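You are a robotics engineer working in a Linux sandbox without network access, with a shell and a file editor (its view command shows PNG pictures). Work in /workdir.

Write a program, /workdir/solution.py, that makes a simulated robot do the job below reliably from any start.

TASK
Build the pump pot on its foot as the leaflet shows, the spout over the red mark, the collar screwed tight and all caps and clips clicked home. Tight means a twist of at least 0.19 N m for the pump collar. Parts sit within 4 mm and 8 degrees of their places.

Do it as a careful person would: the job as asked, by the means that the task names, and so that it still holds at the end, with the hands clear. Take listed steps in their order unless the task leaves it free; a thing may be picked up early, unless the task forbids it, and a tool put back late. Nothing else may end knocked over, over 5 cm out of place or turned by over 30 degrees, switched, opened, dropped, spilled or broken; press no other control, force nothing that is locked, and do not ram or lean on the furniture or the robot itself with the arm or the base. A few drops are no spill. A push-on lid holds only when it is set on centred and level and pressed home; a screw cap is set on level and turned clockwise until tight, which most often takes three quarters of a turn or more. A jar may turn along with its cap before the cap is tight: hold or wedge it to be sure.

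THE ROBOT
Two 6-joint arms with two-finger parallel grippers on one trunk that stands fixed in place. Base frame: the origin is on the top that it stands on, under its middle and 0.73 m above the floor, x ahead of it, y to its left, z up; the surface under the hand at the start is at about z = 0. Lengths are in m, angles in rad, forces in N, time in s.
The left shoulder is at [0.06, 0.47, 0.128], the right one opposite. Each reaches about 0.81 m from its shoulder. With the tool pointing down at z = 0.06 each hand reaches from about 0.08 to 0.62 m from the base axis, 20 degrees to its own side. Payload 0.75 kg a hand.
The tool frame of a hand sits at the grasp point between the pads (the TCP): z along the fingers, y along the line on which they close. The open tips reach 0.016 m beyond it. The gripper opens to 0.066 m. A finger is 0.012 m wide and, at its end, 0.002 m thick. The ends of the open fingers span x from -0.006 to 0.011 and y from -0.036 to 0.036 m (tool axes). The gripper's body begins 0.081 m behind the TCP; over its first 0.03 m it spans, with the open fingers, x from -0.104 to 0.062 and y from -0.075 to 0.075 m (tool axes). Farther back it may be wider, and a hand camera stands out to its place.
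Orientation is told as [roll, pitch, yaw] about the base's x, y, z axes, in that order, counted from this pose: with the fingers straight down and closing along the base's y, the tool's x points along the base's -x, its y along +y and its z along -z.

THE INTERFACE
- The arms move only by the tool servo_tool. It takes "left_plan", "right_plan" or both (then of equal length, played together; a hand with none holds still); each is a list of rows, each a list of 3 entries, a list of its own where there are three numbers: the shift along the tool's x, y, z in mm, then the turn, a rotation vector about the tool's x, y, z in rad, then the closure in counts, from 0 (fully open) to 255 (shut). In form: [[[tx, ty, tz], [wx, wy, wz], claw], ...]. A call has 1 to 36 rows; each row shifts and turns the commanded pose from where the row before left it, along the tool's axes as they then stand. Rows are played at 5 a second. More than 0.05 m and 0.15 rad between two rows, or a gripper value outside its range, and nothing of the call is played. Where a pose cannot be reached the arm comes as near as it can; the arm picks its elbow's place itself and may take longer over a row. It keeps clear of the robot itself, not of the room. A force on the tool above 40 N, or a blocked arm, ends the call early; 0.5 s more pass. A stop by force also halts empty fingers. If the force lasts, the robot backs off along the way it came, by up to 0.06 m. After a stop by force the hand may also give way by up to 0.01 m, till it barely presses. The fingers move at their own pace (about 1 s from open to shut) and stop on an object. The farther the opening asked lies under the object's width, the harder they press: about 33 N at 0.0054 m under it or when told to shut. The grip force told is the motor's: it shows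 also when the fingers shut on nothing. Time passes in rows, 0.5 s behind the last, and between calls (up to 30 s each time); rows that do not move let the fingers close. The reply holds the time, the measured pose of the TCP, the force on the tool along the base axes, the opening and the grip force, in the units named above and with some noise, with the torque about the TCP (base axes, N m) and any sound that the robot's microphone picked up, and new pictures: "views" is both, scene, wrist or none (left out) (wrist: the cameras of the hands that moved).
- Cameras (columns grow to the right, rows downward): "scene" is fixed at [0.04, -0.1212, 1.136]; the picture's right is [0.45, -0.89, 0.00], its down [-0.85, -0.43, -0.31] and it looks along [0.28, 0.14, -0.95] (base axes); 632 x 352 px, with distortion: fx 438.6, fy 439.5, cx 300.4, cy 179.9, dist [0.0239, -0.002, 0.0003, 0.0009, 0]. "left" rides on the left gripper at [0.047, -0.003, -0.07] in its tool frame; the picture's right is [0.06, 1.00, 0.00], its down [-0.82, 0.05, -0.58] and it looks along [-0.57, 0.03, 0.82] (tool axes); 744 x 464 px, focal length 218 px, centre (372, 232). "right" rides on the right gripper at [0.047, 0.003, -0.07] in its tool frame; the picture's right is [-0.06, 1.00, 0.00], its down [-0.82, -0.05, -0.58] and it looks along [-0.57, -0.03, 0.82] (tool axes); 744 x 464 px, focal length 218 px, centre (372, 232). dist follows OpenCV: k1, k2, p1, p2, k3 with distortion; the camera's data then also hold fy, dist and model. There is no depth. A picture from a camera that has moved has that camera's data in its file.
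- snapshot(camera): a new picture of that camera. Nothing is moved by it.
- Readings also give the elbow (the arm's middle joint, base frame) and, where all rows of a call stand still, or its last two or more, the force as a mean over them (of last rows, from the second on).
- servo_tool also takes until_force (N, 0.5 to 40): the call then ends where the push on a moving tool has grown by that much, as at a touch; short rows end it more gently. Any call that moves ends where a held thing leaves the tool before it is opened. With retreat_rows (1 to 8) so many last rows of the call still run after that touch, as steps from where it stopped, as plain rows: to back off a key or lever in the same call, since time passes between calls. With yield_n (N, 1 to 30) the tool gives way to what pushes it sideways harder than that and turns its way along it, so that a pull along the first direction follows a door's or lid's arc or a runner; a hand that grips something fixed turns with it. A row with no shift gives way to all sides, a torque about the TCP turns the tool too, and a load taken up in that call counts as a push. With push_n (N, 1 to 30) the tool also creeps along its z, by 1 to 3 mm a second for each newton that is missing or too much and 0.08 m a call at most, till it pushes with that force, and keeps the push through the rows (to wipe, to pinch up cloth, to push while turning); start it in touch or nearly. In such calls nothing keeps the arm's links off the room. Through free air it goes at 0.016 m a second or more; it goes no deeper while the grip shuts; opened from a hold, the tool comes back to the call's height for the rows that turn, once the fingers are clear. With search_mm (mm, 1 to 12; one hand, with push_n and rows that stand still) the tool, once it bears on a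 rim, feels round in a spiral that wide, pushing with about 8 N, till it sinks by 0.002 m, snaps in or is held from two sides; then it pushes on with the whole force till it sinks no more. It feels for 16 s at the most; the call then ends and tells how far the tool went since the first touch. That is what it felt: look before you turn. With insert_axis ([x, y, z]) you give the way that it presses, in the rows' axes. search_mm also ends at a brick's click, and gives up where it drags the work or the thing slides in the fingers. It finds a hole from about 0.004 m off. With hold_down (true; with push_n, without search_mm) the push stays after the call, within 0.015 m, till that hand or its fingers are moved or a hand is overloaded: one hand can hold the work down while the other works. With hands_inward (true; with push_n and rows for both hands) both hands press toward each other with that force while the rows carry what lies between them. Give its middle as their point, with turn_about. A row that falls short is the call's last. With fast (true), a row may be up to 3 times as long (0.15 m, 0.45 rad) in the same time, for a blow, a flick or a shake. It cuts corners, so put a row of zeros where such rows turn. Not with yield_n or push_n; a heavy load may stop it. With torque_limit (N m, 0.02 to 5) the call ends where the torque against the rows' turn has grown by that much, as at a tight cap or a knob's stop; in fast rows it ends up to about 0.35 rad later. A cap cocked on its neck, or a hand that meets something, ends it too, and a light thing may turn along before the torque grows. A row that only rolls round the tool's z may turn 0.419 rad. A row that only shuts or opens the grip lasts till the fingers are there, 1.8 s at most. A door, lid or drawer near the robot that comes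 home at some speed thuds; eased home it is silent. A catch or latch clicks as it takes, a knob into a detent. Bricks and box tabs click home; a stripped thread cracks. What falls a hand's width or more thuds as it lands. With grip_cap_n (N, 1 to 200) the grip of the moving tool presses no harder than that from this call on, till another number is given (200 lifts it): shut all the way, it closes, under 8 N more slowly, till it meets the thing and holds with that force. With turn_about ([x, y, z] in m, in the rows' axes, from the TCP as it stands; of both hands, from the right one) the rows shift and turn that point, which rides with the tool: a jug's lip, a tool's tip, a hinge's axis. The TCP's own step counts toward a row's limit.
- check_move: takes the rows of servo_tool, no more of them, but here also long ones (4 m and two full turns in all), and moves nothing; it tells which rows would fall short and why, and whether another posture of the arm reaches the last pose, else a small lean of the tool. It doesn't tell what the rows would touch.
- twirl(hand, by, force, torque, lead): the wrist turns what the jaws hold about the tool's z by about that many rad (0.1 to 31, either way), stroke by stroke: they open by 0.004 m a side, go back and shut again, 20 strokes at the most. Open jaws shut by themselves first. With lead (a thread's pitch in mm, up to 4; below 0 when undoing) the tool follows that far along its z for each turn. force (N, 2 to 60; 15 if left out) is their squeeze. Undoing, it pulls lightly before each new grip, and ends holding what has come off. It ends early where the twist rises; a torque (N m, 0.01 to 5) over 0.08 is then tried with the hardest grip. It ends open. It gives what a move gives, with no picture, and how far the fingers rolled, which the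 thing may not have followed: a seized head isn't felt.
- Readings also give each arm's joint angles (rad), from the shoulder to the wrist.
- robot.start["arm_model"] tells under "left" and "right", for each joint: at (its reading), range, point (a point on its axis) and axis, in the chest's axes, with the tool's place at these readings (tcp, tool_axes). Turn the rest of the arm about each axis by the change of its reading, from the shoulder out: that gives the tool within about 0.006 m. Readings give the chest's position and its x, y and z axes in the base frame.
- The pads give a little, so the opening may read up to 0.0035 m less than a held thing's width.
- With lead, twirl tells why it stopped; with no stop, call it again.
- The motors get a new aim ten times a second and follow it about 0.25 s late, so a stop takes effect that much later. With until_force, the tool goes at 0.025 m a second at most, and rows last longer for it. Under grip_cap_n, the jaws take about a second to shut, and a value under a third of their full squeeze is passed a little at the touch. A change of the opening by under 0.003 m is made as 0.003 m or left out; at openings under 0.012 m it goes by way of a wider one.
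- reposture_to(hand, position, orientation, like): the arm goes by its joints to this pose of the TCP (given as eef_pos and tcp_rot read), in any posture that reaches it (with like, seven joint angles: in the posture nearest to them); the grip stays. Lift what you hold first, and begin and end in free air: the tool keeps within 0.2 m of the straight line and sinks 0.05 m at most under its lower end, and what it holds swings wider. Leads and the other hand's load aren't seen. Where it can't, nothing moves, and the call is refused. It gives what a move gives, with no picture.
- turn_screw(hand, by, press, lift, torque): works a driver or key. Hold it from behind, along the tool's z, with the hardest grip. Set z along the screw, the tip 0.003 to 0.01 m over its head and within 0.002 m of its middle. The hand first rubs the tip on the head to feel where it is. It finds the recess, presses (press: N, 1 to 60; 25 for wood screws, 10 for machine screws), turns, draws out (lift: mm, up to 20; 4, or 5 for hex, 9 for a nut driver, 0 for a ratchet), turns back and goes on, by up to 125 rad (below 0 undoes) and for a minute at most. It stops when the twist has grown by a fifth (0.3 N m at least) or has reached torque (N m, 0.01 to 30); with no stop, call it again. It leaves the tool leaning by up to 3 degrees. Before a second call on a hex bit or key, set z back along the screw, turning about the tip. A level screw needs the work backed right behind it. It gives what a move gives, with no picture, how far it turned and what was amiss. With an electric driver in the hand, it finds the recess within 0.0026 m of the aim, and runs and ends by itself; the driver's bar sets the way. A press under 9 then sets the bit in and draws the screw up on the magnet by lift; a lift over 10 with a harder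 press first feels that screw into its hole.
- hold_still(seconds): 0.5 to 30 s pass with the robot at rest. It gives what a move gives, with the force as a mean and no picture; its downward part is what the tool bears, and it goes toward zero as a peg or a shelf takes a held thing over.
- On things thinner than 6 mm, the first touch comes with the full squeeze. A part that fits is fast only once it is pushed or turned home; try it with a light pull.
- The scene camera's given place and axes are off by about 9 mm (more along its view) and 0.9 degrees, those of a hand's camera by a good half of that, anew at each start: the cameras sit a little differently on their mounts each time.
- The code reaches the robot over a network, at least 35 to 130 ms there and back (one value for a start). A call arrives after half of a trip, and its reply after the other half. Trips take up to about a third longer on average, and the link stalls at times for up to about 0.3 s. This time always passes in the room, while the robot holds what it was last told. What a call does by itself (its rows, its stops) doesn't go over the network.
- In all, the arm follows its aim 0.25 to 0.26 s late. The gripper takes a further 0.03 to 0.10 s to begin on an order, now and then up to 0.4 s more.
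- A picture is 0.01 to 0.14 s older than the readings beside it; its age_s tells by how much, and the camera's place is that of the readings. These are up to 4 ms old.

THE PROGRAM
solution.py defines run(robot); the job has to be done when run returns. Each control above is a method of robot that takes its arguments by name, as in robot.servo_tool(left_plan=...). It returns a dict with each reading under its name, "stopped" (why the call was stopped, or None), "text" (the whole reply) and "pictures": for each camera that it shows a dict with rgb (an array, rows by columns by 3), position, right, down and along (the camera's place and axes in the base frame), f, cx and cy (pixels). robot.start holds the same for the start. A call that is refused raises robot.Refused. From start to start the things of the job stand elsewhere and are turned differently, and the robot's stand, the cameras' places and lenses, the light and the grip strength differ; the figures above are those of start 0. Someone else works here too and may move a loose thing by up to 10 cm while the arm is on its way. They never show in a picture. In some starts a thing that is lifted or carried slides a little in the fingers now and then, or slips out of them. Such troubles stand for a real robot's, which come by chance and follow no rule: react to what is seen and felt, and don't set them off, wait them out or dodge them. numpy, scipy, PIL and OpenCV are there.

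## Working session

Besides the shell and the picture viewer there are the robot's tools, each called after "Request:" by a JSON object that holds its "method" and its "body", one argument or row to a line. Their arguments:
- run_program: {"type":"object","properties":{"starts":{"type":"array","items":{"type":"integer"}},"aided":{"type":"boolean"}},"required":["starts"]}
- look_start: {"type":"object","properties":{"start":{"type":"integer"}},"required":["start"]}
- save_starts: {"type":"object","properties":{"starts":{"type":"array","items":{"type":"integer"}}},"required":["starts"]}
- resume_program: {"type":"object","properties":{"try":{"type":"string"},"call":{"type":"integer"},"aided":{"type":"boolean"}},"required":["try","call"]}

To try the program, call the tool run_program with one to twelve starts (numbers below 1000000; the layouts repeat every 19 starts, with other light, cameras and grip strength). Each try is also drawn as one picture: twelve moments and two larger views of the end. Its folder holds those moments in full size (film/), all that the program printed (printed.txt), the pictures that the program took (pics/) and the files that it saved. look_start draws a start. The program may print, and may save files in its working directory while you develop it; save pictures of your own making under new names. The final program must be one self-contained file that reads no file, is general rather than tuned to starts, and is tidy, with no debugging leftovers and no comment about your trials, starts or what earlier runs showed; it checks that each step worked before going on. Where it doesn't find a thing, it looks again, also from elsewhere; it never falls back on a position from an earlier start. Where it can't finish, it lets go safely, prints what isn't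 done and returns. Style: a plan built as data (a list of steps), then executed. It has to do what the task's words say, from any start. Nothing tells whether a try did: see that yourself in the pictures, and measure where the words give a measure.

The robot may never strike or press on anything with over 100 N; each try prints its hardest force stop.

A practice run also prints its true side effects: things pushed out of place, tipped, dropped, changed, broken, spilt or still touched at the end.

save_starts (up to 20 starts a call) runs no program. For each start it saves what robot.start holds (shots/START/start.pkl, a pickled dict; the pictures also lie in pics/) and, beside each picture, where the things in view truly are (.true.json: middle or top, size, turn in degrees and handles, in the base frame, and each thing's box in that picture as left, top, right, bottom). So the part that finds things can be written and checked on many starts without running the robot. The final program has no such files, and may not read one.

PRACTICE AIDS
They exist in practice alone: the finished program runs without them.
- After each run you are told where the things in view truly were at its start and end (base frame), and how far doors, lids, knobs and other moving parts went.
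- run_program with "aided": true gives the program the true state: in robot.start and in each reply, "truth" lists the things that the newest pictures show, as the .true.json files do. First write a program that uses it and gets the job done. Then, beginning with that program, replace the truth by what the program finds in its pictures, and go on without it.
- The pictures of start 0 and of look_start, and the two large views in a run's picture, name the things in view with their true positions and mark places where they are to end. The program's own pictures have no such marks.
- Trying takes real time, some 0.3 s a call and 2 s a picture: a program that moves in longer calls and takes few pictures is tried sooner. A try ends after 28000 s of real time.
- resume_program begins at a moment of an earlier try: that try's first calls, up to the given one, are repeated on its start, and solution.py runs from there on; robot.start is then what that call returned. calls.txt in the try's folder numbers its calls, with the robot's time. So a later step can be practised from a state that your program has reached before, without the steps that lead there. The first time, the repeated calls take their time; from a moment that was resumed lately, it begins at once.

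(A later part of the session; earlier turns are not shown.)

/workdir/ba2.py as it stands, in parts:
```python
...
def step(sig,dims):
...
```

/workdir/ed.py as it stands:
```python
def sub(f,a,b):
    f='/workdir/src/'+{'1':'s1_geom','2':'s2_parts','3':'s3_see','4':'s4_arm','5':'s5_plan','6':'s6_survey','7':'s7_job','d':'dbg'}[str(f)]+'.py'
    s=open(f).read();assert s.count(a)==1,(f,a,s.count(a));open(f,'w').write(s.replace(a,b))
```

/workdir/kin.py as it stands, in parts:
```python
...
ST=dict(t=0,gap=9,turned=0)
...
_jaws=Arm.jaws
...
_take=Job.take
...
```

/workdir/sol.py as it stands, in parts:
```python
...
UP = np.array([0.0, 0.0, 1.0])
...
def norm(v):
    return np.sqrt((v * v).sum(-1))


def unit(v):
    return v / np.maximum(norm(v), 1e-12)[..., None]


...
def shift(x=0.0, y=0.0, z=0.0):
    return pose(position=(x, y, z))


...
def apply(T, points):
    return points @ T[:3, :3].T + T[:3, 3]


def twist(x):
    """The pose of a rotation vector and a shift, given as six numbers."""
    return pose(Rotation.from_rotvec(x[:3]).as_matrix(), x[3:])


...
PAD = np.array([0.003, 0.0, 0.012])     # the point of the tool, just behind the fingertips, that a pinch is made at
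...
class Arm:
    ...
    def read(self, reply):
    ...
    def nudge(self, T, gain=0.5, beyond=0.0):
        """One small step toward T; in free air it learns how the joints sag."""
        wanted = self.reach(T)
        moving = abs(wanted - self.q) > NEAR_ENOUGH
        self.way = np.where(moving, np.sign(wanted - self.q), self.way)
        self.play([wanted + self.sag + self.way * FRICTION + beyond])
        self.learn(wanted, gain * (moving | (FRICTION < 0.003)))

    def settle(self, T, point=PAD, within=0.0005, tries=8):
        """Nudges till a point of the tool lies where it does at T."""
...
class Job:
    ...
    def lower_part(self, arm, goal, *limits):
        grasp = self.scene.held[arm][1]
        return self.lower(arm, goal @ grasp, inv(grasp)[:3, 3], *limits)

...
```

```bash
cd /workdir && grep -n "^\[1[01][0-9] " runs/038_start7/log.txt | cut -c1-200 | tail -22; grep -c "left the tool" runs/03[5-8]_*/log.txt | grep -v ":0"; grep -h "jaws .* [0-9]\.[0-9]$" runs/038_*/log.txt | head -40 | awk '{print $NF}' | tr '\n' ' '
```

```text
81:[101 182] fit approach neck seal  m0.68 c0.95 n326 moved [-0.1  0.3 -0. ]° [ 0.1 -0.3 -0. ]mm mid [284.9  33.5   4.2] tilt 0.5 true [285.  34.   4.] 0 73.0
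82:[101 182] review 
83:[108 188] settle [ 0.1 -0.1 -0.4] 0.1°
84:[109 189] fit approach neck seal  m0.71 c0.95 n360 moved [-0. -0.  0.]° [0.3 0.2 0.1]mm mid [285.2  33.7   4.3] tilt 0.4 true [285.  34.   4.] 0 73.0
85:[113 192] settle [ 0.1 -0.5  1.6] 0.3°
86:[114 193] jaws left 4.8
87:[116 195]   >> stopped in row 3 (left hand): the held thing left the tool; the commanded pose is now the measured one
88:[117 196] !! TRIAL trouble 0 the left hand is empty [0.284, 0.033, 0.004] 0
89:[119 197] jaws left 7.9
runs/036_start23/log.txt:1
runs/036_start32/log.txt:2
runs/037_start8/log.txt:1
runs/038_start7/log.txt:1
5.1 5.8 5.9 5.5 6.2 5.3 5.6 5.1 5.3 5.3 5.6 5.6 5.9 5.9 4.8 7.9 6.1 5.8 
```

```bash
cd /workdir && cat src/s6_survey.py
```

```text
# ---------------------------------------------------------------- finding things, and calibrating by them

CELL = 0.004
GRID = np.dstack(np.meshgrid(np.arange(-0.06, 0.8, CELL), np.arange(-0.74, 0.74, CELL), indexing="ij"))
TABLE = (GRID[..., 0] > 0) & (GRID[..., 0] < 0.64) & (abs(GRID[..., 1]) < 0.7)
COLOURS = {     # ranges of hue, saturation and brightness, all against the table's colour
    "yellow": ((-88, -74), (0.22, 1.8), (-1.2, 0.9)),
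    "gold": ((-84, -64), (0.25, 1.8), (-1.6, 0.9)),
    "orange": ((-27, -11), (0.55, 1.5), (-1.7, 0.5)),
    "red": ((-11, 7), (0.4, 1.5), (-1.7, 0.5)),
    "blue": ((145, 168), (0.33, 1.1), (-1.3, 0.7)),
    "tan": ((-60, -40), (0.17, 0.4), (-0.8, 0.8)),
    "wood": ((-68, -48), (0.28, 0.9), (-1.2, 0.6)),
    "cream": ((-70, 25), (0.035, 0.19), (-0.8, 0.9)),
    "white": ((-999, 999), (-0.1, 0.1), (0.2, 1.3)),
    "grey": ((-999, 999), (-0.12, 0.12), (-1.2, 1.3)),
    "bright": ((-999, 999), (-0.15, 0.15), (0.08, 1.5)),
    "black": ((-999, 999), (-0.14, 0.14), (-2.4, -0.35)),
    "metal": ((-999, 999), (-0.17, 0.17), (-1.2, 1.3)),
}
ON_TABLE = np.array([0.01, 0.01, 0.08, 0.004, 0.004, 0.0004])       # how far a thing may be off: turns and shifts
ASLANT = np.array([0.06, 0.06, 0.06, 0.003, 0.003, 0.004])
ON_POT = np.array([0.015, 0.015, 0.04, 0.0015, 0.0015, 0.001])
PERCHED = np.array([0.1, 0.1, 0.05, 0.002, 0.002, 0.005])
IN_HAND = np.array([0.03, 0.04, 0.02, 0.001, 0.0006, 0.001])
SLID = np.array([0.06, 0.25, 0.05, 0.003, 0.0008, 0.004])
SWINGS = [*turn(Y, np.linspace(-0.6, 0.6, 7)), *turn(X, np.linspace(-0.6, 0.6, 6))]      # of a part in the fingers
SWUNG = np.array([0.003, 0.04, 0.003, 0.0012, 0.0003, 0.0012])
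ARM_ERRORS = np.r_[np.full(6, 0.03), np.full(2, 0.006), np.full(3, 0.004), np.full(3, 0.01), np.full(3, 0.005)]


def shades_of(view):
    """Hue, saturation and brightness of each pixel, against those of the table nearby."""
    if view.shades is None:
        logs = np.log((view.rgb + np.float32(10)) / (view.arm.table + 10).astype(np.float32))
        warm, cool, bright = logs[..., 0] - logs[..., 1], logs[..., 2] - logs[..., 1], logs.mean(-1)
        plain = view.free * (np.hypot(warm, cool) < 0.045) * (abs(bright) < 0.55)
        light, weight = (cv2.blur(cv2.blur(a.astype(np.float32), (75, 75)), (75, 75)) for a in (bright * plain, plain))
        view.shades = np.dstack([np.degrees(np.arctan2(cool, warm)), np.hypot(warm, cool),
                                 bright - light / (weight + 0.03)]).astype(np.float16)
    return view.shades


def likeness(shades, colour):
    """How well each pixel has that colour, from 0 to 1."""
    low, high = np.array(COLOURS[colour], np.float32).T
    squares = ((2 * shades.astype(np.float32) - low - high) / (high - low)) ** 2
    return 1 / (1 + np.square(np.square(squares)) @ np.ones(3, np.float32))


def table_colour(views):
    spots = np.c_[RANDOM.uniform((0.1, -0.35), (0.5, 0.35), (2000, 2)), np.zeros(2000)]
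    pixels = [view.project(spots) for view in views]
    return np.median(np.vstack([view.sample(view.rgb, uv)[view.sees(uv)] for view, uv in zip(views, pixels)]), 0)


def evidence(view, colour):
    """A picture that is bright where a thing of that colour may be. Metal shows by its edges and glints."""
    image = likeness(shades_of(view), colour)
    if colour == "metal":
        grey = cv2.GaussianBlur(np.log(view.rgb[..., 1] + np.float32(20)), (0, 0), 0.8)
        slope = np.hypot(*np.gradient(grey))
        image = cv2.GaussianBlur(image * np.clip(slope / 0.06 - 0.15, 0, 1), (0, 0), 1.2)
    return image


def probes(shape, rest, colour):
    """Points on top of a shape that lies in that pose, and points just beside it."""
    above = apply(inv(rest), UP / 2)
    on = shape.edges(above, shape.radius / 10)[0] if colour == "metal" else shape.wire(shape.radius / 10)
    on = RANDOM.permutation(on[~shape.hides(above, on + 0.002 * unit(above))])
    off = RANDOM.uniform(shape.low - 0.015, shape.high + 0.015, (5000, 3))
    off = apply(rest, off[abs(shape.distance(off) - 0.012) < 0.004])
    off = off[(off[:, 2] > 0) & ~shape.hides(above * 10, apply(inv(rest), off * [1, 1, 0]))]
    return apply(rest, on[:80]), off[:80]


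def score_maps(views, colour, patterns):
    """For each pattern of probes, at each cell of the grid: how much more evidence there is on them than off."""
    images = [np.dstack([evidence(view, colour) * view.free, view.free]).astype(np.float32) for view in views]
    layers = {}

    def layer(k):
        total = np.zeros(GRID.shape, np.float32)
        plane = np.array([[0, CELL, GRID[0, 0, 0]], [CELL, 0, GRID[0, 0, 1]], [0, 0, k * CELL], [0, 0, 1]])
        for view, image in zip(views, images):
            lens = np.array([[view.f, 0, view.centre[0]], [0, view.f, view.centre[1]], [0, 0, 1]])
            H = lens @ inv(view.T)[:3] @ plane
            depth = H[2, 0] * np.arange(GRID.shape[1]) + H[2, 1] * np.arange(len(GRID))[:, None] + H[2, 2]
            weight = (depth > 0.03) / (1 + (depth / 0.4) ** 2)
            total += cv2.warpPerspective(image, H, GRID.shape[1::-1], flags=cv2.WARP_INVERSE_MAP) * weight[..., None]
        return total[..., 0] / (total[..., 1] + 0.15)

    def mean_at(points):
        total = 0
        for i, j, k in np.rint(points / CELL).astype(int):
            layers[k] = layers[k] if k in layers else layer(k)
            total = total + np.roll(layers[k], (-i, -j), (0, 1))
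        return total / len(points)

    return np.array([mean_at(on) - mean_at(off) for on, off in patterns])


def best_views(views, shape, T, count=4):
    """The pictures that show most of a shape at T."""
    points = apply(T, shape.points)
    worth = [view.sees(view.project(points)).mean() ** 2 / (0.1 + norm(view.T[:3, 3] - points.mean(0))) for view in views]
    return [views[k] for k in np.argsort(worth)[::-1][:count] if worth[k] > 0.1]


def match(shape, colour, T, views, spread, frame=None, others=()):
    """Fits a shape, and tells also how much of what shows of it has the colour."""
    found, shares = fit(shape, T, views, spread, frame, others), [np.zeros(15)]
    for view in views:
        _, uv, normals, _ = view.outline(shape, found.T, others)
        if len(uv):
            inside = uv[:, None] + normals[:, None] * np.array([[-2.5], [-1], [0.5]])
            shares.append(likeness(view.pick(shades_of(view), inside), colour).max(1))
    found.colour = np.concatenate(shares).mean()
    return found


def search(part, rests, views, region, riders):
    """The best fit of a part that lies in one of these poses on a cell of the region, under its riders."""
    spins = [turn(Z, np.arange(24 if tilt_of(rest) > 0.1 or part.spins < 3 else 1) * np.pi / 12) for rest in rests]
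    poses, scores = [spun @ rest for rest, turns in zip(rests, spins) for spun in turns], 0
    for colour in (part.colour,) + part.cues:
        patterns = [probes(part.shape, rest, colour) for rest in rests]
        scores += region * score_maps(views, colour, [(apply(spun, on), apply(spun, off))
                                                      for (on, off), turns in zip(patterns, spins) for spun in turns])
    best, worth, top, play = Fit(shift()), 0, scores.max(), 0.003 + 0.08 * part.shape.radius
    for attempt in range(30):
        if not scores.max() > 0.45 * top > 0 or attempt > 5 and best.quality > 0.45:
            break
        k, i, j = np.unravel_index(scores.argmax(), scores.shape)
        T = shift(*GRID[i, j]) @ poses[k]
        found = match(part.shape, part.colour, T, best_views(views, part.shape, T), [0.01, 0.01, 0.13, play, play, 0.0005],
                      others=[(shape, T @ at) for shape, at in riders])
        if found.quality * scores.max() ** 0.5 > worth:
            best, worth = found, found.quality * scores.max() ** 0.5
        alike = [norm(untwist(inv(poses[k]) @ other)[:3]) < 0.3 for other in poses]
        scores[np.array(alike)[:, None, None] & (norm(GRID - GRID[i, j]) < 2.5 * play)] = 0
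    return best


def right_way_round(part, T, views, others=()):
    """The pose of a part that looks much the same when it is turned, or lies at a slant on something else."""
    views = best_views(views, part.shape, T, 6)
    if part.key:
        key, body = Shape(blocks=[block * 1000 for block in part.shape.blocks]), Shape(part.shape.profile * 1000)
        fits = [match(key, part.key, T @ spun, views, [1e-4, 1e-4, 0.1, 3e-4, 3e-4, 3e-4], T, [(body, T), *others])
                for spun in turn(Z, np.arange(24) * np.pi / 12)]
    elif part.keyed:
        at = shift(*apply(T, part.shape.middle)[:2]) @ turn(Z, np.arctan2(-T[0, 1], T[1, 1]))
        fits = [match(part.shape, part.colour, at @ turn(Z, half) @ shift(*-apply(rest, part.shape.middle)[:2]) @ rest,
                      views, ON_TABLE, others=others) for rest in part.rests + part.fallen for half in (0, np.pi)]
    else:
        fits = [match(part.shape, part.colour, T, views, spread, others=others) for spread in (ON_TABLE, ASLANT)]
        fits[1].match *= 0.88
    return max(fits, key=QUALITY).T


def groove_offset(view, T):
    """How far the grooves of a jacket at T lie above its middle, by a picture from the side; a list of one, or none."""
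    eye, length = apply(inv(T), view.T[:3, 3]), PARTS["steel jacket"].shape.high[2]
    angles = np.arctan2(eye[1], eye[0]) + np.linspace(-0.7, 0.7, 60)[:, None]
    zs = np.arange(-0.006, length + 0.006, 0.00025)
    uv = view.project(apply(T, np.dstack(np.broadcast_arrays(0.054 * np.cos(angles), 0.054 * np.sin(angles), zs))))
    lines = np.log(view.sample(view.rgb, uv)[view.sees(uv).all(1)] + np.float32(30))
    if len(lines) < 15 or abs(eye[2] - length / 2) > 0.7 * norm(eye[:2]):
        return []
    change = norm(np.gradient(lines, axis=1)).mean(0)

    def peak(values, near, floor):
        values = values * (abs(zs - near) < 0.0045)
        return np.average(zs, weights=np.maximum(values - floor * values.max(), 1e-12))

    grooves = peak(np.convolve(change, np.ones(57), "same"), length / 2, 0.93)
    return [grooves - (peak(change, 0, 0.6) + peak(change, length, 0.6)) / 2]


def finger_sightings(arm, views):
    """Places an arm's camera by the fingers that it sees; gives where points of them show."""
    in_tool = [copy(view) for view in views]
    for view in in_tool:
        view.T, view.own, view.free = arm.lens(), [], np.ones_like(view.free)
    view = in_tool[0]
    T = fit(fingertips(view.width), np.eye(4), in_tool, [0.015] * 3 + [0.005] * 3, arm.lens()).T
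    arm.errors[11:] = untwist(inv(arm.mount) @ inv(T) @ arm.lens())
    points = np.array([(x, side * (view.width / 2 + y), z)
                       for side in (-1, 1) for x, y, z in ((0.003, 0, 0.016), (0, 0.012, -0.03))])
    return [(view, None, point, view.project(apply(T, point))) for point in points]


def rough_sightings(name, views):
    """Where a thing of a rare colour shows in each picture, while the pictures do not yet agree."""
    part = PARTS[name]
    pattern = [probes(part.shape, shift(), part.colour)]
    maps = np.array([score_maps([view], part.colour, pattern)[0] for view in views]) * TABLE
    votes = sum(cv2.dilate(cv2.blur(scores, (3, 3)), np.ones((15, 15), np.uint8)) for scores in maps)
    spot = GRID.reshape(-1, 2)[cv2.blur(votes, (15, 15)).argmax()]
    maps = (maps * (norm(GRID - spot) < 0.05)).reshape(len(views), -1)
    return [(view, name, np.r_[spot, part.shape.middle[2]],
             view.project(np.r_[GRID.reshape(-1, 2)[scores.argmax()], part.shape.middle[2]]))
            for view, scores in zip(views, maps) if scores.max() > 0.6 * maps.max()]


def calibrate(arms, sightings, blur):
    """Finds the errors of the arms, and the places of things, that explain where the things show in the pictures.

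    A sighting is (view, name, point, pixel); the point of a fingertip, which has no name, is in the tool's frame.
    """
    names = sorted({name for _, name, _, _ in sightings if name})
    groups = []
    for arm in arms:
        own = [(view.q, names.index(name) if name else -1, point, (pixel - view.centre) / view.f)
               for view, name, point, pixel in sightings if view.arm is arm]
        groups.append([np.array(column) for column in zip(*own)])

    def misses(x):
        moves = np.pad(x[34:].reshape(-1, 2), ((0, 1), (0, 1)))
        found = []
        for arm, errors, (qs, which, points, rays) in zip(arms, x[:34].reshape(2, 17), groups):
            cameras = np.where((which < 0)[:, None, None], np.eye(4), arm.tool(qs, errors)) @ arm.lens(errors)
            local = ((points + moves[which] - cameras[:, :3, 3])[:, None] @ cameras[:, :3, :3])[:, 0]
            miss = (local[:, :2] / local[:, 2:] - rays) / (blur / np.maximum(local[:, 2:], 0.15))
            found.append((miss / (1 + (miss ** 2).sum(1, keepdims=True) / 4) ** 0.4).ravel())
        return np.concatenate(found + [x[:34] / np.tile(ARM_ERRORS, 2)])

    x = least_squares(misses, np.r_[arms[0].errors, arms[1].errors, np.zeros(2 * len(names))], x_scale=0.01,
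                      max_nfev=30).x
    arms[0].errors, arms[1].errors = x[:34].reshape(2, 17)
    moves = dict(zip(names, x[34:].reshape(-1, 2)))
    return {name: point[:2] + moves[name] for _, name, point, _ in sightings if name}


SURVEY = np.array([[0.4, 0.2, 1.2, 0.5, 1.6, 1.5], [0.1, 0.0, 1.5, 0.6, 1.6, 1.4], [0.0, -0.7, 2.1, 0.4, 1.4, 2.2],
                   [1.1, 0.1, 1.5, -0.6, 1.5, 1.6], [1.2, 0.4, 1.0, 0.4, 1.8, 1.2], [1.5, 0.6, 0.8, -0.7, 1.7, -1.1],
                   [0.7, -0.1, 1.5, -0.4, 1.9, -1.7], [0.5, -0.6, 2.2, -0.6, 1.6, -1.6],
                   [0.1, -0.2, 1.7, -0.3, 1.6, -1.5]])      # postures from which an arm sees its side of the table
LANDMARKS = ("neck seal", "liner seat", "trim band", "press cap", "ball ring")
ROUND = LANDMARKS + ("pivot cap", "foot", "push plate", "bottom pan", "shoulder", "bellows", "collar")
THINGS = ROUND + ("handle holder", "glass liner", "steel jacket", "riser stand", "riser tube", "spout", "spring")
AREA = Shape([(0, 0), (110, 0), (110, 100), (0, 100)])      # where a thing is looked for that has been moved
SURE = 0.33     # the least quality of a fit that counts as having found a thing


class Eyes:
    """Takes the pictures, and keeps the scene up to date by them."""

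    def __init__(self, scene):
        self.scene = scene

    def look(self, arm):
        picture = arm.play([arm.aim], views="wrist")["pictures"][arm.side]
        other = self.scene.other(arm)
        balls = [np.column_stack(one.balls(one.q, hand_balls(one.width))) for one in (arm, other)]
        return View(picture, arm, np.vstack([balls[0][:4], balls[1]]) + [0, 0, 0, 0.003])

    def look_round(self, arms, stray=0.0):
        views = []
        for arm in arms:
            self.scene.park(self.scene.other(arm))
            for q in SURVEY + RANDOM.uniform(-stray, stray, SURVEY.shape):
                if self.scene.clearance(arm, q[None], self.scene.load(arm)) > 0.01:
                    self.scene.go(arm, q)
                    views.append(self.look(arm))
            self.scene.park(arm)
            views.append(self.look(arm))
        return views

    def look_at(self, shape, T, taken=(), but=(), slants=(0, 1.1), square_to=UP * 0):
        """A close picture of a shape at T, from another side than those taken already.

        The slants are the least and the most angle from straight above; it may be asked to look square to an axis.
        """
        scene, target, choices = self.scene, apply(T, shape.middle), []
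        things = [(other, inv(at) @ T) for other, at in scene.things(but) + scene.room[1:]
                  if norm(apply(at, other.middle) - target) < other.radius + 0.12]
        heading, slant, roll = RANDOM.uniform((0, slants[0], 0), (2 * np.pi, slants[1], 2 * np.pi), (3000, 3)).T
        tools = shift(*target) @ turn(Z, heading) @ turn(Y, np.pi - slant) @ turn(Z, roll)
        tools = np.array([tool @ shift(0.03, 0, -shape.radius - RANDOM.uniform(0.06, 0.2)) for tool in tools])
        for arm in [arm for arm in scene.arms if arm not in scene.held]:
            qs = arm.joints(tools[abs(unit((tools @ arm.lens())[:, :3, 3] - target) @ square_to) < 0.3][:600])
            qs = qs[(qs[:, 4] > 0.4) & (qs[:, 2] > 0.6)]
            for q in qs[scene.clearance(arm, qs, scene.load(arm)) > 0.029][:40] if len(qs) else []:
                eye = (arm.tool(q) @ arm.lens())[:3, 3]
                local = apply(inv(T), eye)
                points = shape.edges(local, shape.radius / 4)[0]
                hidden = np.any([other.hides(apply(into, local), apply(into, points + unit(local - points) * 0.002))
                                 for other, into in things] + [np.zeros(len(points))], 0)
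                fresh = min([norm(unit(eye - target) - unit(view.T[:3, 3] - target)) for view in taken] + [0.9])
                choices.append(((1 - hidden.mean()) * (0.2 + fresh) / norm(eye - target) - 0.15 * norm(q - arm.q), arm, q))
        for _, arm, q in sorted(choices, key=lambda choice: -choice[0])[:3]:
            with suppress(NoWay):
                scene.go(arm, q)
                return self.look(arm)
        raise NoWay("no camera gets a view of that place")

    def locate(self, name, views, spread, colour=None):
        """Measures a thing where it is thought to be."""
        scene, part = self.scene, PARTS[name]
        held = [(PARTS[other].shape, arm.tool() @ inv(grasp)) for arm, (other, grasp) in scene.held.items()]
        return match(part.shape, colour or part.colour, scene.at[name], views, spread,
                     others=scene.things([name, *scene.doubts]) + held)

    def tell_ends(self, name):
        """Finds out which end of the jacket is its top: the one that its grooves lie nearer to."""
        scene, shape, views, offsets = self.scene, PARTS[name].shape, [], []
        while len(views) < 6 and (len(offsets) < 2 or abs(np.sum(offsets)) < 0.0014):
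            views.append(self.look_at(shape, scene.at[name], views, [name], (0, 1.5), scene.at[name][:3, 2]))
            found = self.locate(name, views[-1:], ON_TABLE)
            if found.quality < 0.7 * SURE and not offsets:
                scene.doubts.add(name)
                raise Trouble(f"the {name} is not where it was")
            offsets += np.clip(groove_offset(views[-1].without(views[-1].own), found.T), -0.0012, 0.0012).tolist()
        log('grooves', np.array(offsets) * 1e3)  # DEV
        if np.sum(offsets) < 0:
            scene.at[name] = scene.at[name] @ end_for_end(shape.high[2] * 1000)[0]

    def tell_sides(self, name):
        """Finds out which side of the spout is up, by close pictures from low down."""
        scene, views = self.scene, []
        for _ in range(2):
            views.append(self.look_at(PARTS[name].shape, scene.at[name], views, [name], (0.5, 1.3)))
        scene.at[name] = right_way_round(PARTS[name], scene.at[name], views, scene.things([name]))

    def measure_hold(self, view):
        """Measures how the part sits in the hand, which it may have slid in; gives how well the edges match."""
        name, grasp = self.scene.held[view.arm]
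        pad = view.tool @ shift(*PAD)

        def tried(spread, sunk=0.0, swing=np.eye(4)):
            T = pad @ swing @ inv(pad) @ shift(z=-sunk) @ view.tool @ inv(grasp)
            return match(PARTS[name].shape, PARTS[name].colour, T, [view], spread, pad, self.scene.things())

        found = tried(IN_HAND)
        for sinkings, swings, better in (([0], [np.eye(4)], 1.15), ([0], SWINGS, 1.3), ((0.007, 0.014), SWINGS, 1.3)):
            if found.quality * better < 0.57 or len(swings) == 1:
                best = max((tried(SLID, sunk, swing) for sunk in sinkings for swing in swings), key=QUALITY)
                found = best if best.quality > better * found.quality else found
        if found.match > 0.25:
            self.scene.held[view.arm] = name, inv(found.T) @ view.tool
        return found.match

    def measure_swing(self, arm, on):
        """Has the other hand measure the held part against the pot, from the side that its own camera does not show."""
        scene, watcher = self.scene, self.scene.other(arm)
        name, grasp = scene.held[arm]
        part, T = PARTS[name], arm.tool() @ inv(grasp)
        views = [self.look(watcher)] if abs(watcher.q - watcher.home)[:3].max() > 0.1 else []
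        for attempt in range(2):
            if attempt or not views:
                views.append(self.look_at(PARTS[on].shape, scene.at[on], views, [on], (0.8, 1.5), T[:3, 0]))
            view, pot = views[-1], self.locate(on, views[-1:], ON_POT)
            view.T = shift(*(scene.at[on] - pot.T)[:3, 3]) @ view.T
            found = match(part.shape, part.colour, T, [view], SWUNG, arm.tool() @ shift(*PAD), scene.things())
            if min(pot.quality, found.quality) > SURE and found.count > 60:
                scene.held[arm] = name, inv(found.T) @ arm.tool()
                return

    def measure_seat(self, name, goal, highest, views):
        """Measures a part that has been let go: at its goal, or caught anywhere up to that far above it."""
        part = PARTS[name]

        def tried(T, spread=PERCHED):
            self.scene.at[name] = T
            found = self.locate(name, views, spread, "grey" if part.colour == "white" else None)    # in the shade
            found.match *= found.count / (found.count + 15) * (1 if spread is ON_POT else 0.83)
            return found

        fits = [tried(goal, ON_POT), tried(goal)]
        if fits[0].quality < 0.6:
            lean = turn(X, min(0.013 / part.shape.high[0], 0.45))
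            fits += [tried(shift(z=height) @ goal) for height in np.arange(0.008, highest + 0.006, 0.008)]
            fits += [tried(shift(z=highest - 0.01) @ goal @ spun @ lean) for spun in turn(Z, np.arange(8) * np.pi / 4)]
        found = max(fits, key=QUALITY)
        self.scene.at[name] = found.T
        return found

    def review(self, view, but):
        """Doubts the things on the table that ought to show well in a picture and do not."""
        scene = self.scene
        for name in set(THINGS) - {but, *scene.pot} - scene.doubts & set(scene.at):
            shape, T = PARTS[name].shape, scene.at[name]
            if norm(T[:3, 3] - view.T[:3, 3]) < 0.5 and view.sees(view.project(apply(T, shape.points))).mean() > 0.5:
                found = self.locate(name, [view], ON_TABLE)
                if found.count > 50 and found.quality < 0.85 * SURE:
                    scene.doubts.add(name)

    def find(self, name, views, region, rests=None, along=()):
        """Searches a region for a thing and those that go along with it, in the pictures less what else is known."""
        scene, part = self.scene, PARTS[name]
        others = scene.things([name, *along, *scene.doubts])
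        known = [thing for thing in scene.fixtures() if thing[0] not in (ROOM, UNSEEN)] + others
        riders = [(PARTS[one].shape, inv(scene.at[name]) @ scene.at[one]) for one in along if one != name]
        cells = np.c_[GRID[region], np.full(region.sum(), 0.01)]
        region = region.copy()
        region[region] = np.min([shape.distance(apply(inv(T), cells))
                                 for shape, T in scene.fixtures() if shape is not UNSEEN], 0) > 0.01
        found = search(part, rests or part.rests, [view.without(known + view.own) for view in views], region, riders)
        if found.quality > SURE and (part.keyed or tilt_of(found.T) > 0.1):
            found.T = right_way_round(part, found.T, views, others)
        return found

    def calibrate_by(self, sightings, blurs, views):
        for blur in blurs:
            places = calibrate(self.scene.arms, sightings, blur)
        for view in views:
            view.orient()
        for name, place in places.items():
            self.scene.at[name] = pose(turn(Z, yaw_of(self.scene.at.get(name, shift())))[:3, :3], np.r_[place, 0])

    def sightings(self, names, views, play):
        """Where each of these upright things shows in each picture."""
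        found = []
        for name in names:
            shape, T = PARTS[name].shape, self.scene.at[name]
            for view in best_views(views, shape, T, 12):
                seen = self.locate(name, [view], [1e-3] * 3 + [play] * 3)
                if seen.match > 0.4 and seen.colour > 0.4 and norm(view.T[:3, 3] - T[:3, 3]) < 0.55:
                    found.append((view, name, apply(T, np.r_[0, 0, shape.middle[2]]),
                                  view.project(apply(seen.T, np.r_[0, 0, shape.middle[2]]))))
        return found

    def survey(self, views):
        """Calibrates the arms by the pictures and finds the things in them."""
        scene, fingers = self.scene, []
        for arm in scene.arms:
            own = [view for view in views if view.arm is arm]
            fingers += finger_sightings(arm, own[:6])
            for view in own:
                view.orient()
            arm.table = table_colour(own)
        bare = [view.without(view.own) for view in views]
        self.calibrate_by(fingers + sum((rough_sightings(name, bare) for name in LANDMARKS), []), (0.01, 0.003), views)
        for play in (0.006, 0.002):
            self.calibrate_by(fingers + self.sightings(LANDMARKS, views, play), (play / 2, play / 4), views)
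        shelf = self.find("shelf", views, TABLE & (GRID[..., 0] > 0.45) & (abs(GRID[..., 1]) < 0.3))
        if shelf.quality < 0.15:
            raise Trouble("the shelf with the leaflet is not to be seen")
        scene.at["shelf"], scene.room = shelf.T, [(ROOM, shelf.T), (LEAFLET, shelf.T)]
        for name in THINGS:
            found = self.find(name, views, TABLE)
            self.note(name, found.T)
            if found.quality < SURE:
                scene.doubts.add(name)
            if name == ROUND[-1]:
                sightings = self.sightings([one for one in ROUND if one not in scene.doubts], views, 0.002)
                self.calibrate_by(fingers + sightings, (0.001, 0.0005), views)

    def note(self, name, T):
        self.scene.at[name] = T
        self.scene.doubts.discard(name)
        if name == "handle holder" and "handle" not in self.scene.pot:
            self.note("handle", T @ shift(z=0.007))

    def find_again(self, name):
        """Looks for a thing round where it was, then over the whole table; tells whether it is found."""
        scene, views = self.scene, []
        if name not in scene.doubts:
            return True
        for arm in scene.held:
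            scene.park(arm)
        if name in scene.pot:       # the pot is known by its widest part
            marker = [one for one in ("foot", "bottom pan", "trim band") if one in scene.pot][-1]
            along, rests = scene.pot, [shift(z=scene.at[marker][2, 3])]
        elif name == "handle" and norm((scene.at[name] - scene.at["handle holder"])[:3, 3]) < 0.015:
            marker, along, rests = "handle holder", [name], None
        else:
            marker, along, rests = name, [], PARTS[name].rests + PARTS[name].fallen
        last = scene.at[marker]
        for reach in (0.14, np.inf):
            if reach < 1:
                for _ in range(3):
                    views.append(self.look_at(AREA, shift(*last[:2, 3]), views, along, (0, 0.6)))
            else:
                views += self.look_round([arm for arm in scene.arms if arm not in scene.held], 0.15)
            found = self.locate(marker, views[:3], ON_TABLE)
            if found.quality < 1.4 * SURE:
                found = self.find(marker, views, TABLE & (norm(GRID - last[:2, 3]) < reach), rests, along)
            if found.quality > SURE:
                break
        else:
            return False
        scene.doubts.discard(name)
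        if name in scene.pot:
            scene.move_pot(shift(*(found.T - last)[:2, 3]))
            for one in {"foot", "shoulder"} & set(scene.pot) if norm((found.T - last)[:2, 3]) > 0.005 else ():
                scene.at[one] = right_way_round(PARTS[one], scene.at[one], views, scene.things([one]))
        else:
            self.note(marker, found.T)
        return True
```

```bash
cd /workdir && ls runs/038_start7 && cat ed.py kin.py && cat src/s1_geom.py | head -60
```

```text
calls.txt
ck_0.pkl
film
film.png
fits
log.txt
pics
printed.txt
solution.py
def sub(f,a,b):
    f='/workdir/src/'+{'1':'s1_geom','2':'s2_parts','3':'s3_see','4':'s4_arm','5':'s5_plan','6':'s6_survey','7':'s7_job','d':'dbg'}[str(f)]+'.py'
    s=open(f).read();assert s.count(a)==1,(f,a,s.count(a));open(f,'w').write(s.replace(a,b))
from sv import *
import sol,types
ST=dict(t=0,gap=9,turned=0)
def play(s,aims,*a_,**k):
    sc=JOB[0].scene;qs=np.array([a-s.sag-s.way*FRICTION if a is not s.aim else s.q for a in aims])
    ST['t']+=.65+.2*len(aims)
    if len(aims)>8 and ST.get('go'): ST['gap']=min(ST['gap'],sc.clearance(s,qs,sc.load(s)).min())
    if not ST.get('hold'): s.q=qs[-1]
    s.aim=aims[-1];s.width=max(FULL_OPEN*(1-s.claw/255),ST.get('w',{}).get(s,0));return {}
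Arm.play=play;Arm.give=lambda *a:0*a[0].q
_jaws=Arm.jaws
def jaws(s,w,*a):
    if ST.get('screw') and w==0: ST['turned']+=1;s.torque=np.array([0,0,0.]);w=.058
    ST['w']={};_jaws(s,w if w>0 else .012);ST['t']+=1
Arm.jaws=jaws
_nudge=Arm.nudge
def nudge(s,T,*a):
    _nudge(s,T,*a)
    if ST.get('screw'): s.torque=-s.tool()[:3,2]*(ST['turned']>10)*.7
Arm.nudge=nudge
_go=Scene.go
def go(s,arm,q):
    ST['go']=1
    try: _go(s,arm,q)
    finally: ST['go']=0
Scene.go=go
Eyes.look=lambda s,arm:types.SimpleNamespace(arm=arm,T=arm.tool()@arm.lens(),tool=arm.tool(),q=arm.q)
Eyes.review=lambda *a:None
def locate(s,name,views,spread,colour=None):
    T=s.scene.at[name]
    if ST.get('align') and name=='shoulder': ST['align']=0;T=T@turn(Z,.1)
    return Fit(T,1,500,0,1)
Eyes.locate=locate;Eyes.measure_hold=lambda s,v:1.
def lower(s,arm,T,*a):
    arm.nudge(T);arm.clicks+=a[1]>=9;ST['t']+=8;return 0
Job.lower=lower
_take=Job.take
def take(s,name,hold):
    _take(s,name,hold);hold.arm.width=hold.width;ST['w']={hold.arm:hold.width};ST['mv'].append('%s%s %.1f p%.0f'%('' if name==ST['name'] else name+' ',hold.arm.side[0],hold.cost,np.degrees(np.pi-tilt_of(hold.grasp))))
Job.take=take
_bf=Job.bring_fingers
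def bf(s,arm,on,end,*a):
    ST['mv'].append('%s lean %.2f q %s'%(arm.side[0],np.pi-tilt_of(end),arm.joints(end).round(1).tolist()));return _bf(s,arm,on,end,*a)
Job.bring_fingers=bf
from t9 import AX
def tell_ends(s,name):
    T=s.scene.at[name];V=[]
    for k in range(2): V.append(s.look_at(PARTS[name].shape,T,V,[name],(0,1.5),T[:3,2]))
    if not s.__dict__.get('told') and n in AX and np.cos(np.arctan2(T[1,2],T[0,2])-np.radians(AX[n]))<0: s.scene.at[name]=T@end_for_end(130)[0]
    s.told=1
Eyes.tell_ends=tell_ends
def swing(s,arm,on):
    T=arm.tool()@inv(s.scene.held[arm][1])
    try: v=s.look_at(PARTS[on].shape,s.scene.at[on],[],[on],(.8,1.5),T[:3,0]);d=v.T[:3,3]-apply(s.scene.at[on],UP*.04);ST['mv'].append('watch d%.0f slant %.0f'%(norm(d)*1e3,np.degrees(np.arccos(unit(d)[2]))))
    except NoWay: ST['mv'].append('NO WATCH')
Eyes.measure_swing=swing
sol.log=lambda *a:None
JOB=[0]
for n in map(int,sys.argv[1:]):
    job,V,tr=loadscene(n);JOB[0]=job;ST.update(t=0,turned=0);del V
    for k,step in list(enumerate(PLAN))[1:]:
        ST.update(gap=9,mv=[],name=step.part,screw=step.action=='screw',align=step.action=='align');t0=time.time()
        ok=job.carry_out(step)
        print(n,k,'%-12s'%step.part,'OK ' if ok else 'FAIL','f%d'%job.failures,ST['mv'],'gap %.0f'%(ST['gap']*1e3),'t%.0f'%ST['t'],'cpu %.1f'%(time.time()-t0),flush=True)
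        if not ok:
            job.scene.held={};job.scene.at[step.part]=job.place_of(step);job.scene.pot.append(step.part)
            for a in job.scene.arms: a.q=a.home.copy()
"""Builds the pump pot on its foot, in the order of the leaflet.

The arms first look over the table; the parts that they see also calibrate the arms and their cameras.
Then the steps of PLAN are carried out: each part is found, taken, measured in the hand, set in its place
and checked there. Poses are 4 x 4 matrices in the base frame; lengths are in m, those of shapes in mm.
"""
from contextlib import suppress
from copy import copy
from dataclasses import dataclass
from operator import attrgetter

import cv2
import numpy as np
from scipy.optimize import least_squares
from scipy.spatial import ConvexHull
from scipy.spatial.transform import Rotation

UP = np.array([0.0, 0.0, 1.0])
X, Y, Z = 0, 1, 2
RANDOM = np.random.default_rng(0)


class Trouble(Exception):
    """Something did not go as meant."""


class NoWay(Trouble):
    """An arm cannot get where it is wanted; it has not moved."""


class NoRoom(NoWay):
    """A hand has no room where it would have to let a part go."""


# ---------------------------------------------------------------- geometry

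def norm(v):
    return np.sqrt((v * v).sum(-1))


def unit(v):
    return v / np.maximum(norm(v), 1e-12)[..., None]


def pose(rotation=np.eye(3), position=(0, 0, 0)):
    T = np.eye(4)
    T[:3, :3], T[:3, 3] = rotation, position
    return T


def shift(x=0.0, y=0.0, z=0.0):
    return pose(position=(x, y, z))


def turn(axis, angle):
    """The turn about one of the axes X, Y, Z; an array of angles gives an array of poses."""
    i, j = (axis + 1) % 3, (axis + 2) % 3
    T = np.zeros(np.shape(angle) + (4, 4))
    T[..., axis, axis] = T[..., 3, 3] = 1
    T[..., i, i] = T[..., j, j] = np.cos(angle)
```

```bash
cd /workdir && cp -r src src_bak5 && python - <<'E'
from ed import sub
sub(7,"    hook: float = 0.0       # how far it is hooked over on its far side before its near side follows\n","")
sub(7,", rim=0.172, hook=0.001)",", rim=0.172)")
sub(7,"""        pad = apply(goal @ held[arm][1], PAD)
        outward = unit((pad - goal[:3, 3]) * [1, 1, 0]) * step.hook
        goal = shift(*pad - outward) @ twist(np.r_[np.cross(outward, UP) * 60, 0, 0, 0]) @ shift(*-pad) @ goal
""","")
sub(7,"""        if step.hook:
            self.lower_part(arm, goal, 4, lowest + 0.002, entry)
            goal = shift(*2 * outward) @ goal
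            arm.nudge(shift(z=lowest + 0.0015) @ goal @ held[arm][1], 0)
""","")
sub(4,"def settle(self, T, point=PAD, within=0.0005, tries=8):","def settle(self, T, point=PAD, within=0.0005, tries=8, upright=0.4):")
sub(4,'''"""Nudges till a point of the tool lies where it does at T."""''','''"""Nudges till a point of the tool lies where it does at T; a miss in height counts by the share upright."""''')
sub(4,"norm(miss * [1, 1, 0.4])","norm(miss * [1, 1, upright])")
sub(7,"arm.settle(T, within=0.0008)","arm.settle(T, within=0.0008, upright=0.7)")
sub('d',"LIMIT=[2300]","LIMIT=[2900]")
E
sed -i 's/^Eyes.tell_ends=tell_ends/Eyes.tell_ends=tell_ends\ndef tell_sides(s,name):\n    V=[]\n    for _ in range(2): V.append(s.look_at(PARTS[name].shape,s.scene.at[name],V,[name],(.5,1.3)))\nEyes.tell_sides=tell_sides/' kin.py
python - <<'E'
s=open('/workdir/kin.py').read()
s=s.replace("ST['w']={};_jaws(s,w if w>0 else .012);ST['t']+=1","ST['w']={};_jaws(s,w if w>0 else ST.get('tw',.012));ST['t']+=1")
s=s.replace("    _take(s,name,hold);hold.arm.width","    ST['tw']=hold.width;_take(s,name,hold);ST['tw']=.012;hold.arm.width")
open('/workdir/kin.py','w').write(s)
E
cat src/s[0-9]*.py src/dbg.py > sol.py; export OMP_NUM_THREADS=1; (timeout 1500 python kin.py 0 1 2 3 4 5 6 7 8 9 > kinA.txt 2>&1 &) ; (timeout 1500 python kin.py 10 11 12 13 14 15 16 17 18 > kinB.txt 2>&1 &) ; sleep 120; cat kinA.txt kinB.txt | cut -c1-200
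```

```text
0 1 ball ring    OK  f0 ['l 2.2 p15'] gap 8 t39 cpu 0.4
0 2 bottom pan   OK  f0 ['l 1.3 p0'] gap 16 t81 cpu 0.9
0 3 pivot cap    OK  f0 ['l 1.2 p0'] gap 15 t124 cpu 0.6
0 4 liner seat   OK  f0 ['l 1.4 p0'] gap 15 t158 cpu 0.6
0 5 glass liner  OK  f0 ['l 1.2 p15'] gap 18 t196 cpu 0.8
0 6 steel jacket OK  f0 ['l 2.9 p142', 'l 2.5 p15'] gap 11 t301 cpu 13.3
0 7 steel jacket OK  f0 ['l lean 1.15 q [1.6, 0.0, 2.2, -1.6, 0.9, -1.0]', 'r lean 1.16 q [0.7, 0.5, 1.5, 1.3, 1.4, 1.2]'] gap 30 t353 cpu 0.6
0 8 trim band    OK  f0 ['l 1.6 p15'] gap 16 t402 cpu 0.5
0 9 neck seal    OK  f0 ['l 1.7 p15'] gap 17 t440 cpu 0.8
0 10 shoulder     OK  f0 ['r 2.0 p30'] gap 24 t496 cpu 0.9
0 11 riser tube   OK  f0 ['r 2.7 p45'] gap 11 t549 cpu 1.0
0 12 spout        OK  f0 ['l 3.7 p38', 'l 1.6 p12'] gap 2 t683 cpu 4.3
0 13 bellows      OK  f0 ['r 2.1 p30'] gap 16 t730 cpu 0.9
0 14 spring       OK  f0 ['r 1.8 p30'] gap 23 t777 cpu 0.6
0 15 push plate   OK  f0 ['l 1.6 p30'] gap 15 t820 cpu 0.6
0 16 collar       OK  f0 ['r 2.2 p30'] gap 16 t868 cpu 0.3
0 17 collar       OK  f0 [] gap 21 t1068 cpu 1.3
0 18 press cap    OK  f0 ['r 2.2 p30'] gap 15 t1123 cpu 0.4
0 19 handle       OK  f0 ['l 1.6 p30', 'watch d227 slant 37'] gap 17 t1193 cpu 1.3
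0 20 handle       OK  f0 [] gap 19 t1266 cpu 4.6
1 1 ball ring    OK  f0 ['l 1.4 p0'] gap 8 t36 cpu 0.4
1 2 bottom pan   OK  f0 ['l 1.4 p0'] gap 16 t74 cpu 0.5
1 3 pivot cap    OK  f0 ['l 1.4 p0'] gap 15 t124 cpu 0.5
1 4 liner seat   OK  f0 ['l 1.4 p0'] gap 15 t160 cpu 0.4
1 5 glass liner  OK  f0 ['l 1.2 p15'] gap 20 t195 cpu 0.5
1 6 steel jacket OK  f0 ['l 2.1 p47', 'l 1.5 p15'] gap 24 t293 cpu 8.2
1 7 steel jacket OK  f0 ['l lean 1.19 q [0.5, 0.2, 2.0, 1.3, 1.2, 1.0]', 'r lean 1.19 q [0.8, 0.3, 1.9, 1.7, 0.7, 1.1]'] gap 29 t341 cpu 0.5
1 8 trim band    OK  f0 ['l 1.5 p15'] gap 16 t389 cpu 0.4
1 9 neck seal    OK  f0 ['l 1.7 p15'] gap 17 t428 cpu 0.6
1 10 shoulder     OK  f0 ['r 2.4 p45'] gap 13 t484 cpu 0.6
1 11 riser tube   OK  f0 ['r 3.1 p60'] gap 21 t533 cpu 1.2
1 12 spout        OK  f0 ['r 2.9 p38', 'l 1.3 p6'] gap 2 t659 cpu 4.6
1 13 bellows      OK  f0 ['r 2.8 p45'] gap 16 t707 cpu 0.6
1 14 spring       OK  f0 ['r 2.5 p30'] gap 23 t749 cpu 0.7
1 15 push plate   OK  f0 ['r 2.1 p45'] gap 15 t793 cpu 0.5
1 16 collar       OK  f0 ['l 1.9 p15'] gap 22 t841 cpu 0.9
1 17 collar       OK  f0 [] gap 12 t1038 cpu 1.2
1 18 press cap    OK  f0 ['r 2.8 p45'] gap 15 t1093 cpu 0.6
1 19 handle       OK  f0 ['l 1.5 p25', 'watch d228 slant 45'] gap 23 t1162 cpu 1.7
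1 20 handle       OK  f0 [] gap 22 t1224 cpu 5.1
2 1 ball ring    OK  f0 ['l 1.4 p0'] gap 8 t36 cpu 0.5
2 2 bottom pan   OK  f0 ['l 1.2 p0'] gap 16 t72 cpu 0.7
2 3 pivot cap    OK  f0 ['r 1.6 p15'] gap 16 t122 cpu 0.7
2 4 liner seat   OK  f0 ['l 1.4 p0'] gap 15 t164 cpu 0.5
2 5 glass liner  OK  f0 ['l 1.1 p0'] gap 20 t200 cpu 0.6
2 6 steel jacket OK  f0 ['l 3.1 p47', 'l 1.4 p15'] gap 21 t312 cpu 7.9
2 7 steel jacket OK  f0 ['l lean 1.18 q [0.5, 0.4, 1.8, 1.0, 1.6, 1.0]', 'r lean 1.18 q [1.5, 0.3, 1.9, -1.6, 0.7, -1.1]'] gap 28 t361 cpu 0.5
2 8 trim band    OK  f0 ['l 1.4 p0'] gap 16 t410 cpu 0.4
2 9 neck seal    OK  f0 ['r 1.3 p15', 'l 1.5 p0'] gap 7 t494 cpu 4.1
2 10 shoulder     OK  f0 ['r 2.4 p45'] gap 13 t551 cpu 1.6
2 11 riser tube   OK  f0 ['l 2.9 p60'] gap 7 t604 cpu 1.2
2 12 spout        OK  f0 ['r 3.7 p52', 'l 1.2 p6'] gap 2 t727 cpu 3.5
2 13 bellows      OK  f0 ['l 2.1 p30'] gap 16 t766 cpu 0.6
2 14 spring       OK  f0 ['r 4.9 p60', 'l 1.1 p15'] gap -2 t863 cpu 5.0
2 15 push plate   OK  f0 ['r 2.2 p45'] gap 13 t909 cpu 0.3
2 16 collar       OK  f0 ['r 1.2 p0', 'l 1.4 p15'] gap 10 t997 cpu 4.4
2 17 collar       OK  f0 [] gap 26 t1194 cpu 0.8
2 18 press cap    OK  f0 ['r 2.8 p45'] gap 4 t1249 cpu 0.8
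2 19 handle       OK  f0 ['l 1.5 p20', 'watch d235 slant 89'] gap 26 t1320 cpu 0.9
2 20 handle       OK  f0 [] gap 22 t1371 cpu 3.5
3 1 ball ring    OK  f0 ['l 1.5 p0'] gap 8 t37 cpu 0.4
3 2 bottom pan   OK  f0 ['l 1.2 p0'] gap 16 t74 cpu 0.7
3 3 pivot cap    OK  f0 ['l 1.2 p0'] gap 15 t118 cpu 0.5
3 4 liner seat   OK  f0 ['l 1.4 p0'] gap 15 t152 cpu 0.5
3 5 glass liner  OK  f0 ['l 1.2 p15'] gap 19 t187 cpu 0.5
10 1 ball ring    OK  f0 ['riser tube r 1.8 p30', 'r 1.6 p0'] gap 8 t74 cpu 5.6
10 2 bottom pan   OK  f0 ['l 1.2 p0'] gap 16 t114 cpu 0.6
10 3 pivot cap    OK  f0 ['l 1.7 p15'] gap 16 t163 cpu 0.5
10 4 liner seat   OK  f0 ['l 1.5 p15'] gap 15 t200 cpu 0.5
10 5 glass liner  OK  f0 ['l 1.3 p15'] gap 20 t235 cpu 0.6
10 6 steel jacket OK  f0 ['l 3.2 p30'] gap 14 t304 cpu 1.4
10 7 steel jacket OK  f0 ['l lean 1.20 q [0.6, 0.2, 2.0, 1.7, 0.9, 1.0]', 'r lean 1.19 q [0.6, 0.3, 1.8, 1.5, 1.1, 1.2]'] gap 30 t354 cpu 0.6
10 8 trim band    OK  f0 ['l 1.5 p15'] gap 16 t401 cpu 0.5
fit neck seal: no hand can take the neck seal
10 9 neck seal    OK  f1 ['r 3.1 p15'] gap 17 t451 cpu 14.8
10 10 shoulder     OK  f0 ['r 2.1 p30'] gap 25 t504 cpu 0.5
10 11 riser tube   OK  f0 ['r 2.6 p45'] gap 16 t550 cpu 0.8
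10 12 spout        OK  f0 ['l 2.9 p38', 'l 1.7 p30'] gap 2 t666 cpu 4.3
10 13 bellows      OK  f0 ['r 2.1 p30'] gap 12 t714 cpu 0.6
10 14 spring       OK  f0 ['r 1.6 p30'] gap 14 t756 cpu 0.5
10 15 push plate   OK  f0 ['r 1.6 p30'] gap 15 t797 cpu 0.4
10 16 collar       OK  f0 ['r 2.2 p30'] gap 22 t845 cpu 0.5
10 17 collar       OK  f0 [] gap 12 t1045 cpu 0.8
10 18 press cap    OK  f0 ['r 2.3 p30'] gap 15 t1101 cpu 0.4
10 19 handle       OK  f0 ['l 3.0 p35', 'watch d230 slant 86'] gap 23 t1173 cpu 1.1
10 20 handle       OK  f0 [] gap 18 t1238 cpu 4.4
11 1 ball ring    OK  f0 ['r 1.5 p0'] gap 8 t35 cpu 0.5
11 2 bottom pan   OK  f0 ['l 1.3 p0'] gap 16 t77 cpu 0.6
11 3 pivot cap    OK  f0 ['l 1.4 p15'] gap 15 t121 cpu 0.4
11 4 liner seat   OK  f0 ['l 3.1 p45'] gap 13 t158 cpu 0.5
11 5 glass liner  OK  f0 ['l 1.6 p30'] gap 20 t197 cpu 0.5
11 6 steel jacket OK  f0 ['l 3.3 p133', 'r 3.3 p55', 'r 1.9 p30'] gap 4 t348 cpu 24.8
11 7 steel jacket OK  f0 ['l lean 1.13 q [0.7, 0.4, 1.7, 1.4, 1.0, 1.2]', 'r lean 1.11 q [0.5, 0.3, 1.8, 1.3, 1.2, 1.2]'] gap 30 t396 cpu 0.6
11 8 trim band    OK  f0 ['l 1.8 p15'] gap 16 t445 cpu 0.5
11 9 neck seal    OK  f0 ['r 1.8 p15'] gap 17 t487 cpu 0.8
11 10 shoulder     OK  f0 ['r 2.0 p30'] gap 30 t542 cpu 1.2
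11 11 riser tube   OK  f0 ['r 2.0 p45'] gap 13 t586 cpu 1.1
11 12 spout        OK  f0 ['r 1.3 p90', 'l 2.8 p38', 'r 1.3 p18'] gap 2 t757 cpu 7.3
11 13 bellows      OK  f0 ['r 2.2 p30'] gap 16 t802 cpu 0.5
11 14 spring       OK  f0 ['r 1.7 p30'] gap 12 t850 cpu 0.7
11 15 push plate   OK  f0 ['r 1.6 p30'] gap 15 t889 cpu 0.6
11 16 collar       OK  f0 ['r 2.1 p30'] gap 21 t933 cpu 0.3
11 17 collar       OK  f0 [] gap 21 t1137 cpu 0.7
11 18 press cap    OK  f0 ['r 2.2 p30'] gap 15 t1194 cpu 0.5
11 19 handle       OK  f0 ['l 3.3 p45', 'watch d246 slant 83'] gap 23 t1260 cpu 1.7
11 20 handle       OK  f0 [] gap 19 t1325 cpu 5.9
12 1 ball ring    OK  f0 ['l 1.4 p0'] gap 8 t35 cpu 0.4
12 2 bottom pan   OK  f0 ['l 1.4 p0'] gap 16 t74 cpu 0.5
12 3 pivot cap    OK  f0 ['l 1.2 p0'] gap 16 t117 cpu 0.5
12 4 liner seat   OK  f0 ['l 1.4 p0'] gap 15 t151 cpu 0.4
12 5 glass liner  OK  f0 ['l 1.2 p15'] gap 19 t186 cpu 0.5
12 6 steel jacket OK  f0 ['l 4.4 p30'] gap 6 t252 cpu 1.1
12 7 steel jacket OK  f0 ['l lean 1.11 q [0.4, 0.2, 1.9, 1.3, 1.2, 1.1]', 'r lean 1.19 q [0.8, 0.3, 1.8, 1.5, 0.8, -2.0]'] gap 30 t302 cpu 0.4
12 8 trim band    OK  f0 ['l 1.3 p0'] gap 16 t349 cpu 0.3
12 9 neck seal    OK  f0 ['l 2.5 p15'] gap 17 t385 cpu 0.6
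12 10 shoulder     OK  f0 ['r 2.6 p45'] gap 30 t442 cpu 0.8
12 11 riser tube   OK  f0 ['r 3.2 p60'] gap 16 t494 cpu 1.2
12 12 spout        OK  f0 ['l 1.1 p90', 'l 3.1 p38', 'l 1.2 p6'] gap 2 t685 cpu 7.3
12 13 bellows      OK  f0 ['r 2.9 p45'] gap 16 t732 cpu 0.6
12 14 spring       OK  f0 ['l 1.2 p15'] gap 23 t780 cpu 0.8
12 15 push plate   OK  f0 ['r 2.1 p45'] gap 15 t824 cpu 0.6
12 16 collar       OK  f0 ['r 1.1 p0', 'l 1.5 p15'] gap 10 t909 cpu 4.5
12 17 collar       OK  f0 [] gap 12 t1108 cpu 1.4
12 18 press cap    OK  f0 ['r 2.9 p45'] gap 15 t1165 cpu 0.8
fit handle: no hand can take the handle
fit handle: no hand can take the handle
fit handle: no hand can take the handle
12 19 handle       OK  f3 ['l 3.0 p15', 'l 1.6 p35', 'watch d210 slant 84'] gap 21 t1273 cpu 5.0
```

```bash
cd /workdir && sleep 200; grep -v "OK  f0" kinA.txt kinB.txt | cut -c1-200; grep -c "" kinA.txt kinB.txt; grep -h " 20 handle" kinA.txt kinB.txt; pgrep -f kin.py
```

```text
kinA.txt:fit handle: no hand can take the handle
kinA.txt:6 19 handle       OK  f1 ['r 4.4 p45', 'watch d218 slant 79'] gap 10 t1166 cpu 1.6
kinB.txt:fit neck seal: no hand can take the neck seal
kinB.txt:10 9 neck seal    OK  f1 ['r 3.1 p15'] gap 17 t451 cpu 14.8
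kinB.txt:fit handle: no hand can take the handle
kinB.txt:fit handle: no hand can take the handle
kinB.txt:fit handle: no hand can take the handle
kinB.txt:12 19 handle       OK  f3 ['l 3.0 p15', 'l 1.6 p35', 'watch d210 slant 84'] gap 21 t1273 cpu 5.0
kinA.txt:174
kinB.txt:143
0 20 handle       OK  f0 [] gap 19 t1266 cpu 4.6
1 20 handle       OK  f0 [] gap 22 t1224 cpu 5.1
2 20 handle       OK  f0 [] gap 22 t1371 cpu 3.5
3 20 handle       OK  f0 [] gap 23 t1306 cpu 4.5
4 20 handle       OK  f0 [] gap 12 t1318 cpu 3.8
5 20 handle       OK  f0 [] gap 17 t1329 cpu 5.0
6 20 handle       OK  f0 [] gap 23 t1227 cpu 6.0
7 20 handle       OK  f0 [] gap 21 t1368 cpu 4.4
10 20 handle       OK  f0 [] gap 18 t1238 cpu 4.4
11 20 handle       OK  f0 [] gap 19 t1325 cpu 5.9
12 20 handle       OK  f0 [] gap 16 t1340 cpu 5.3
13 20 handle       OK  f0 [] gap 19 t1343 cpu 4.4
14 20 handle       OK  f0 [] gap 15 t1409 cpu 5.4
15 20 handle       OK  f0 [] gap 23 t1416 cpu 4.8
16973
16975
16976
16978
```

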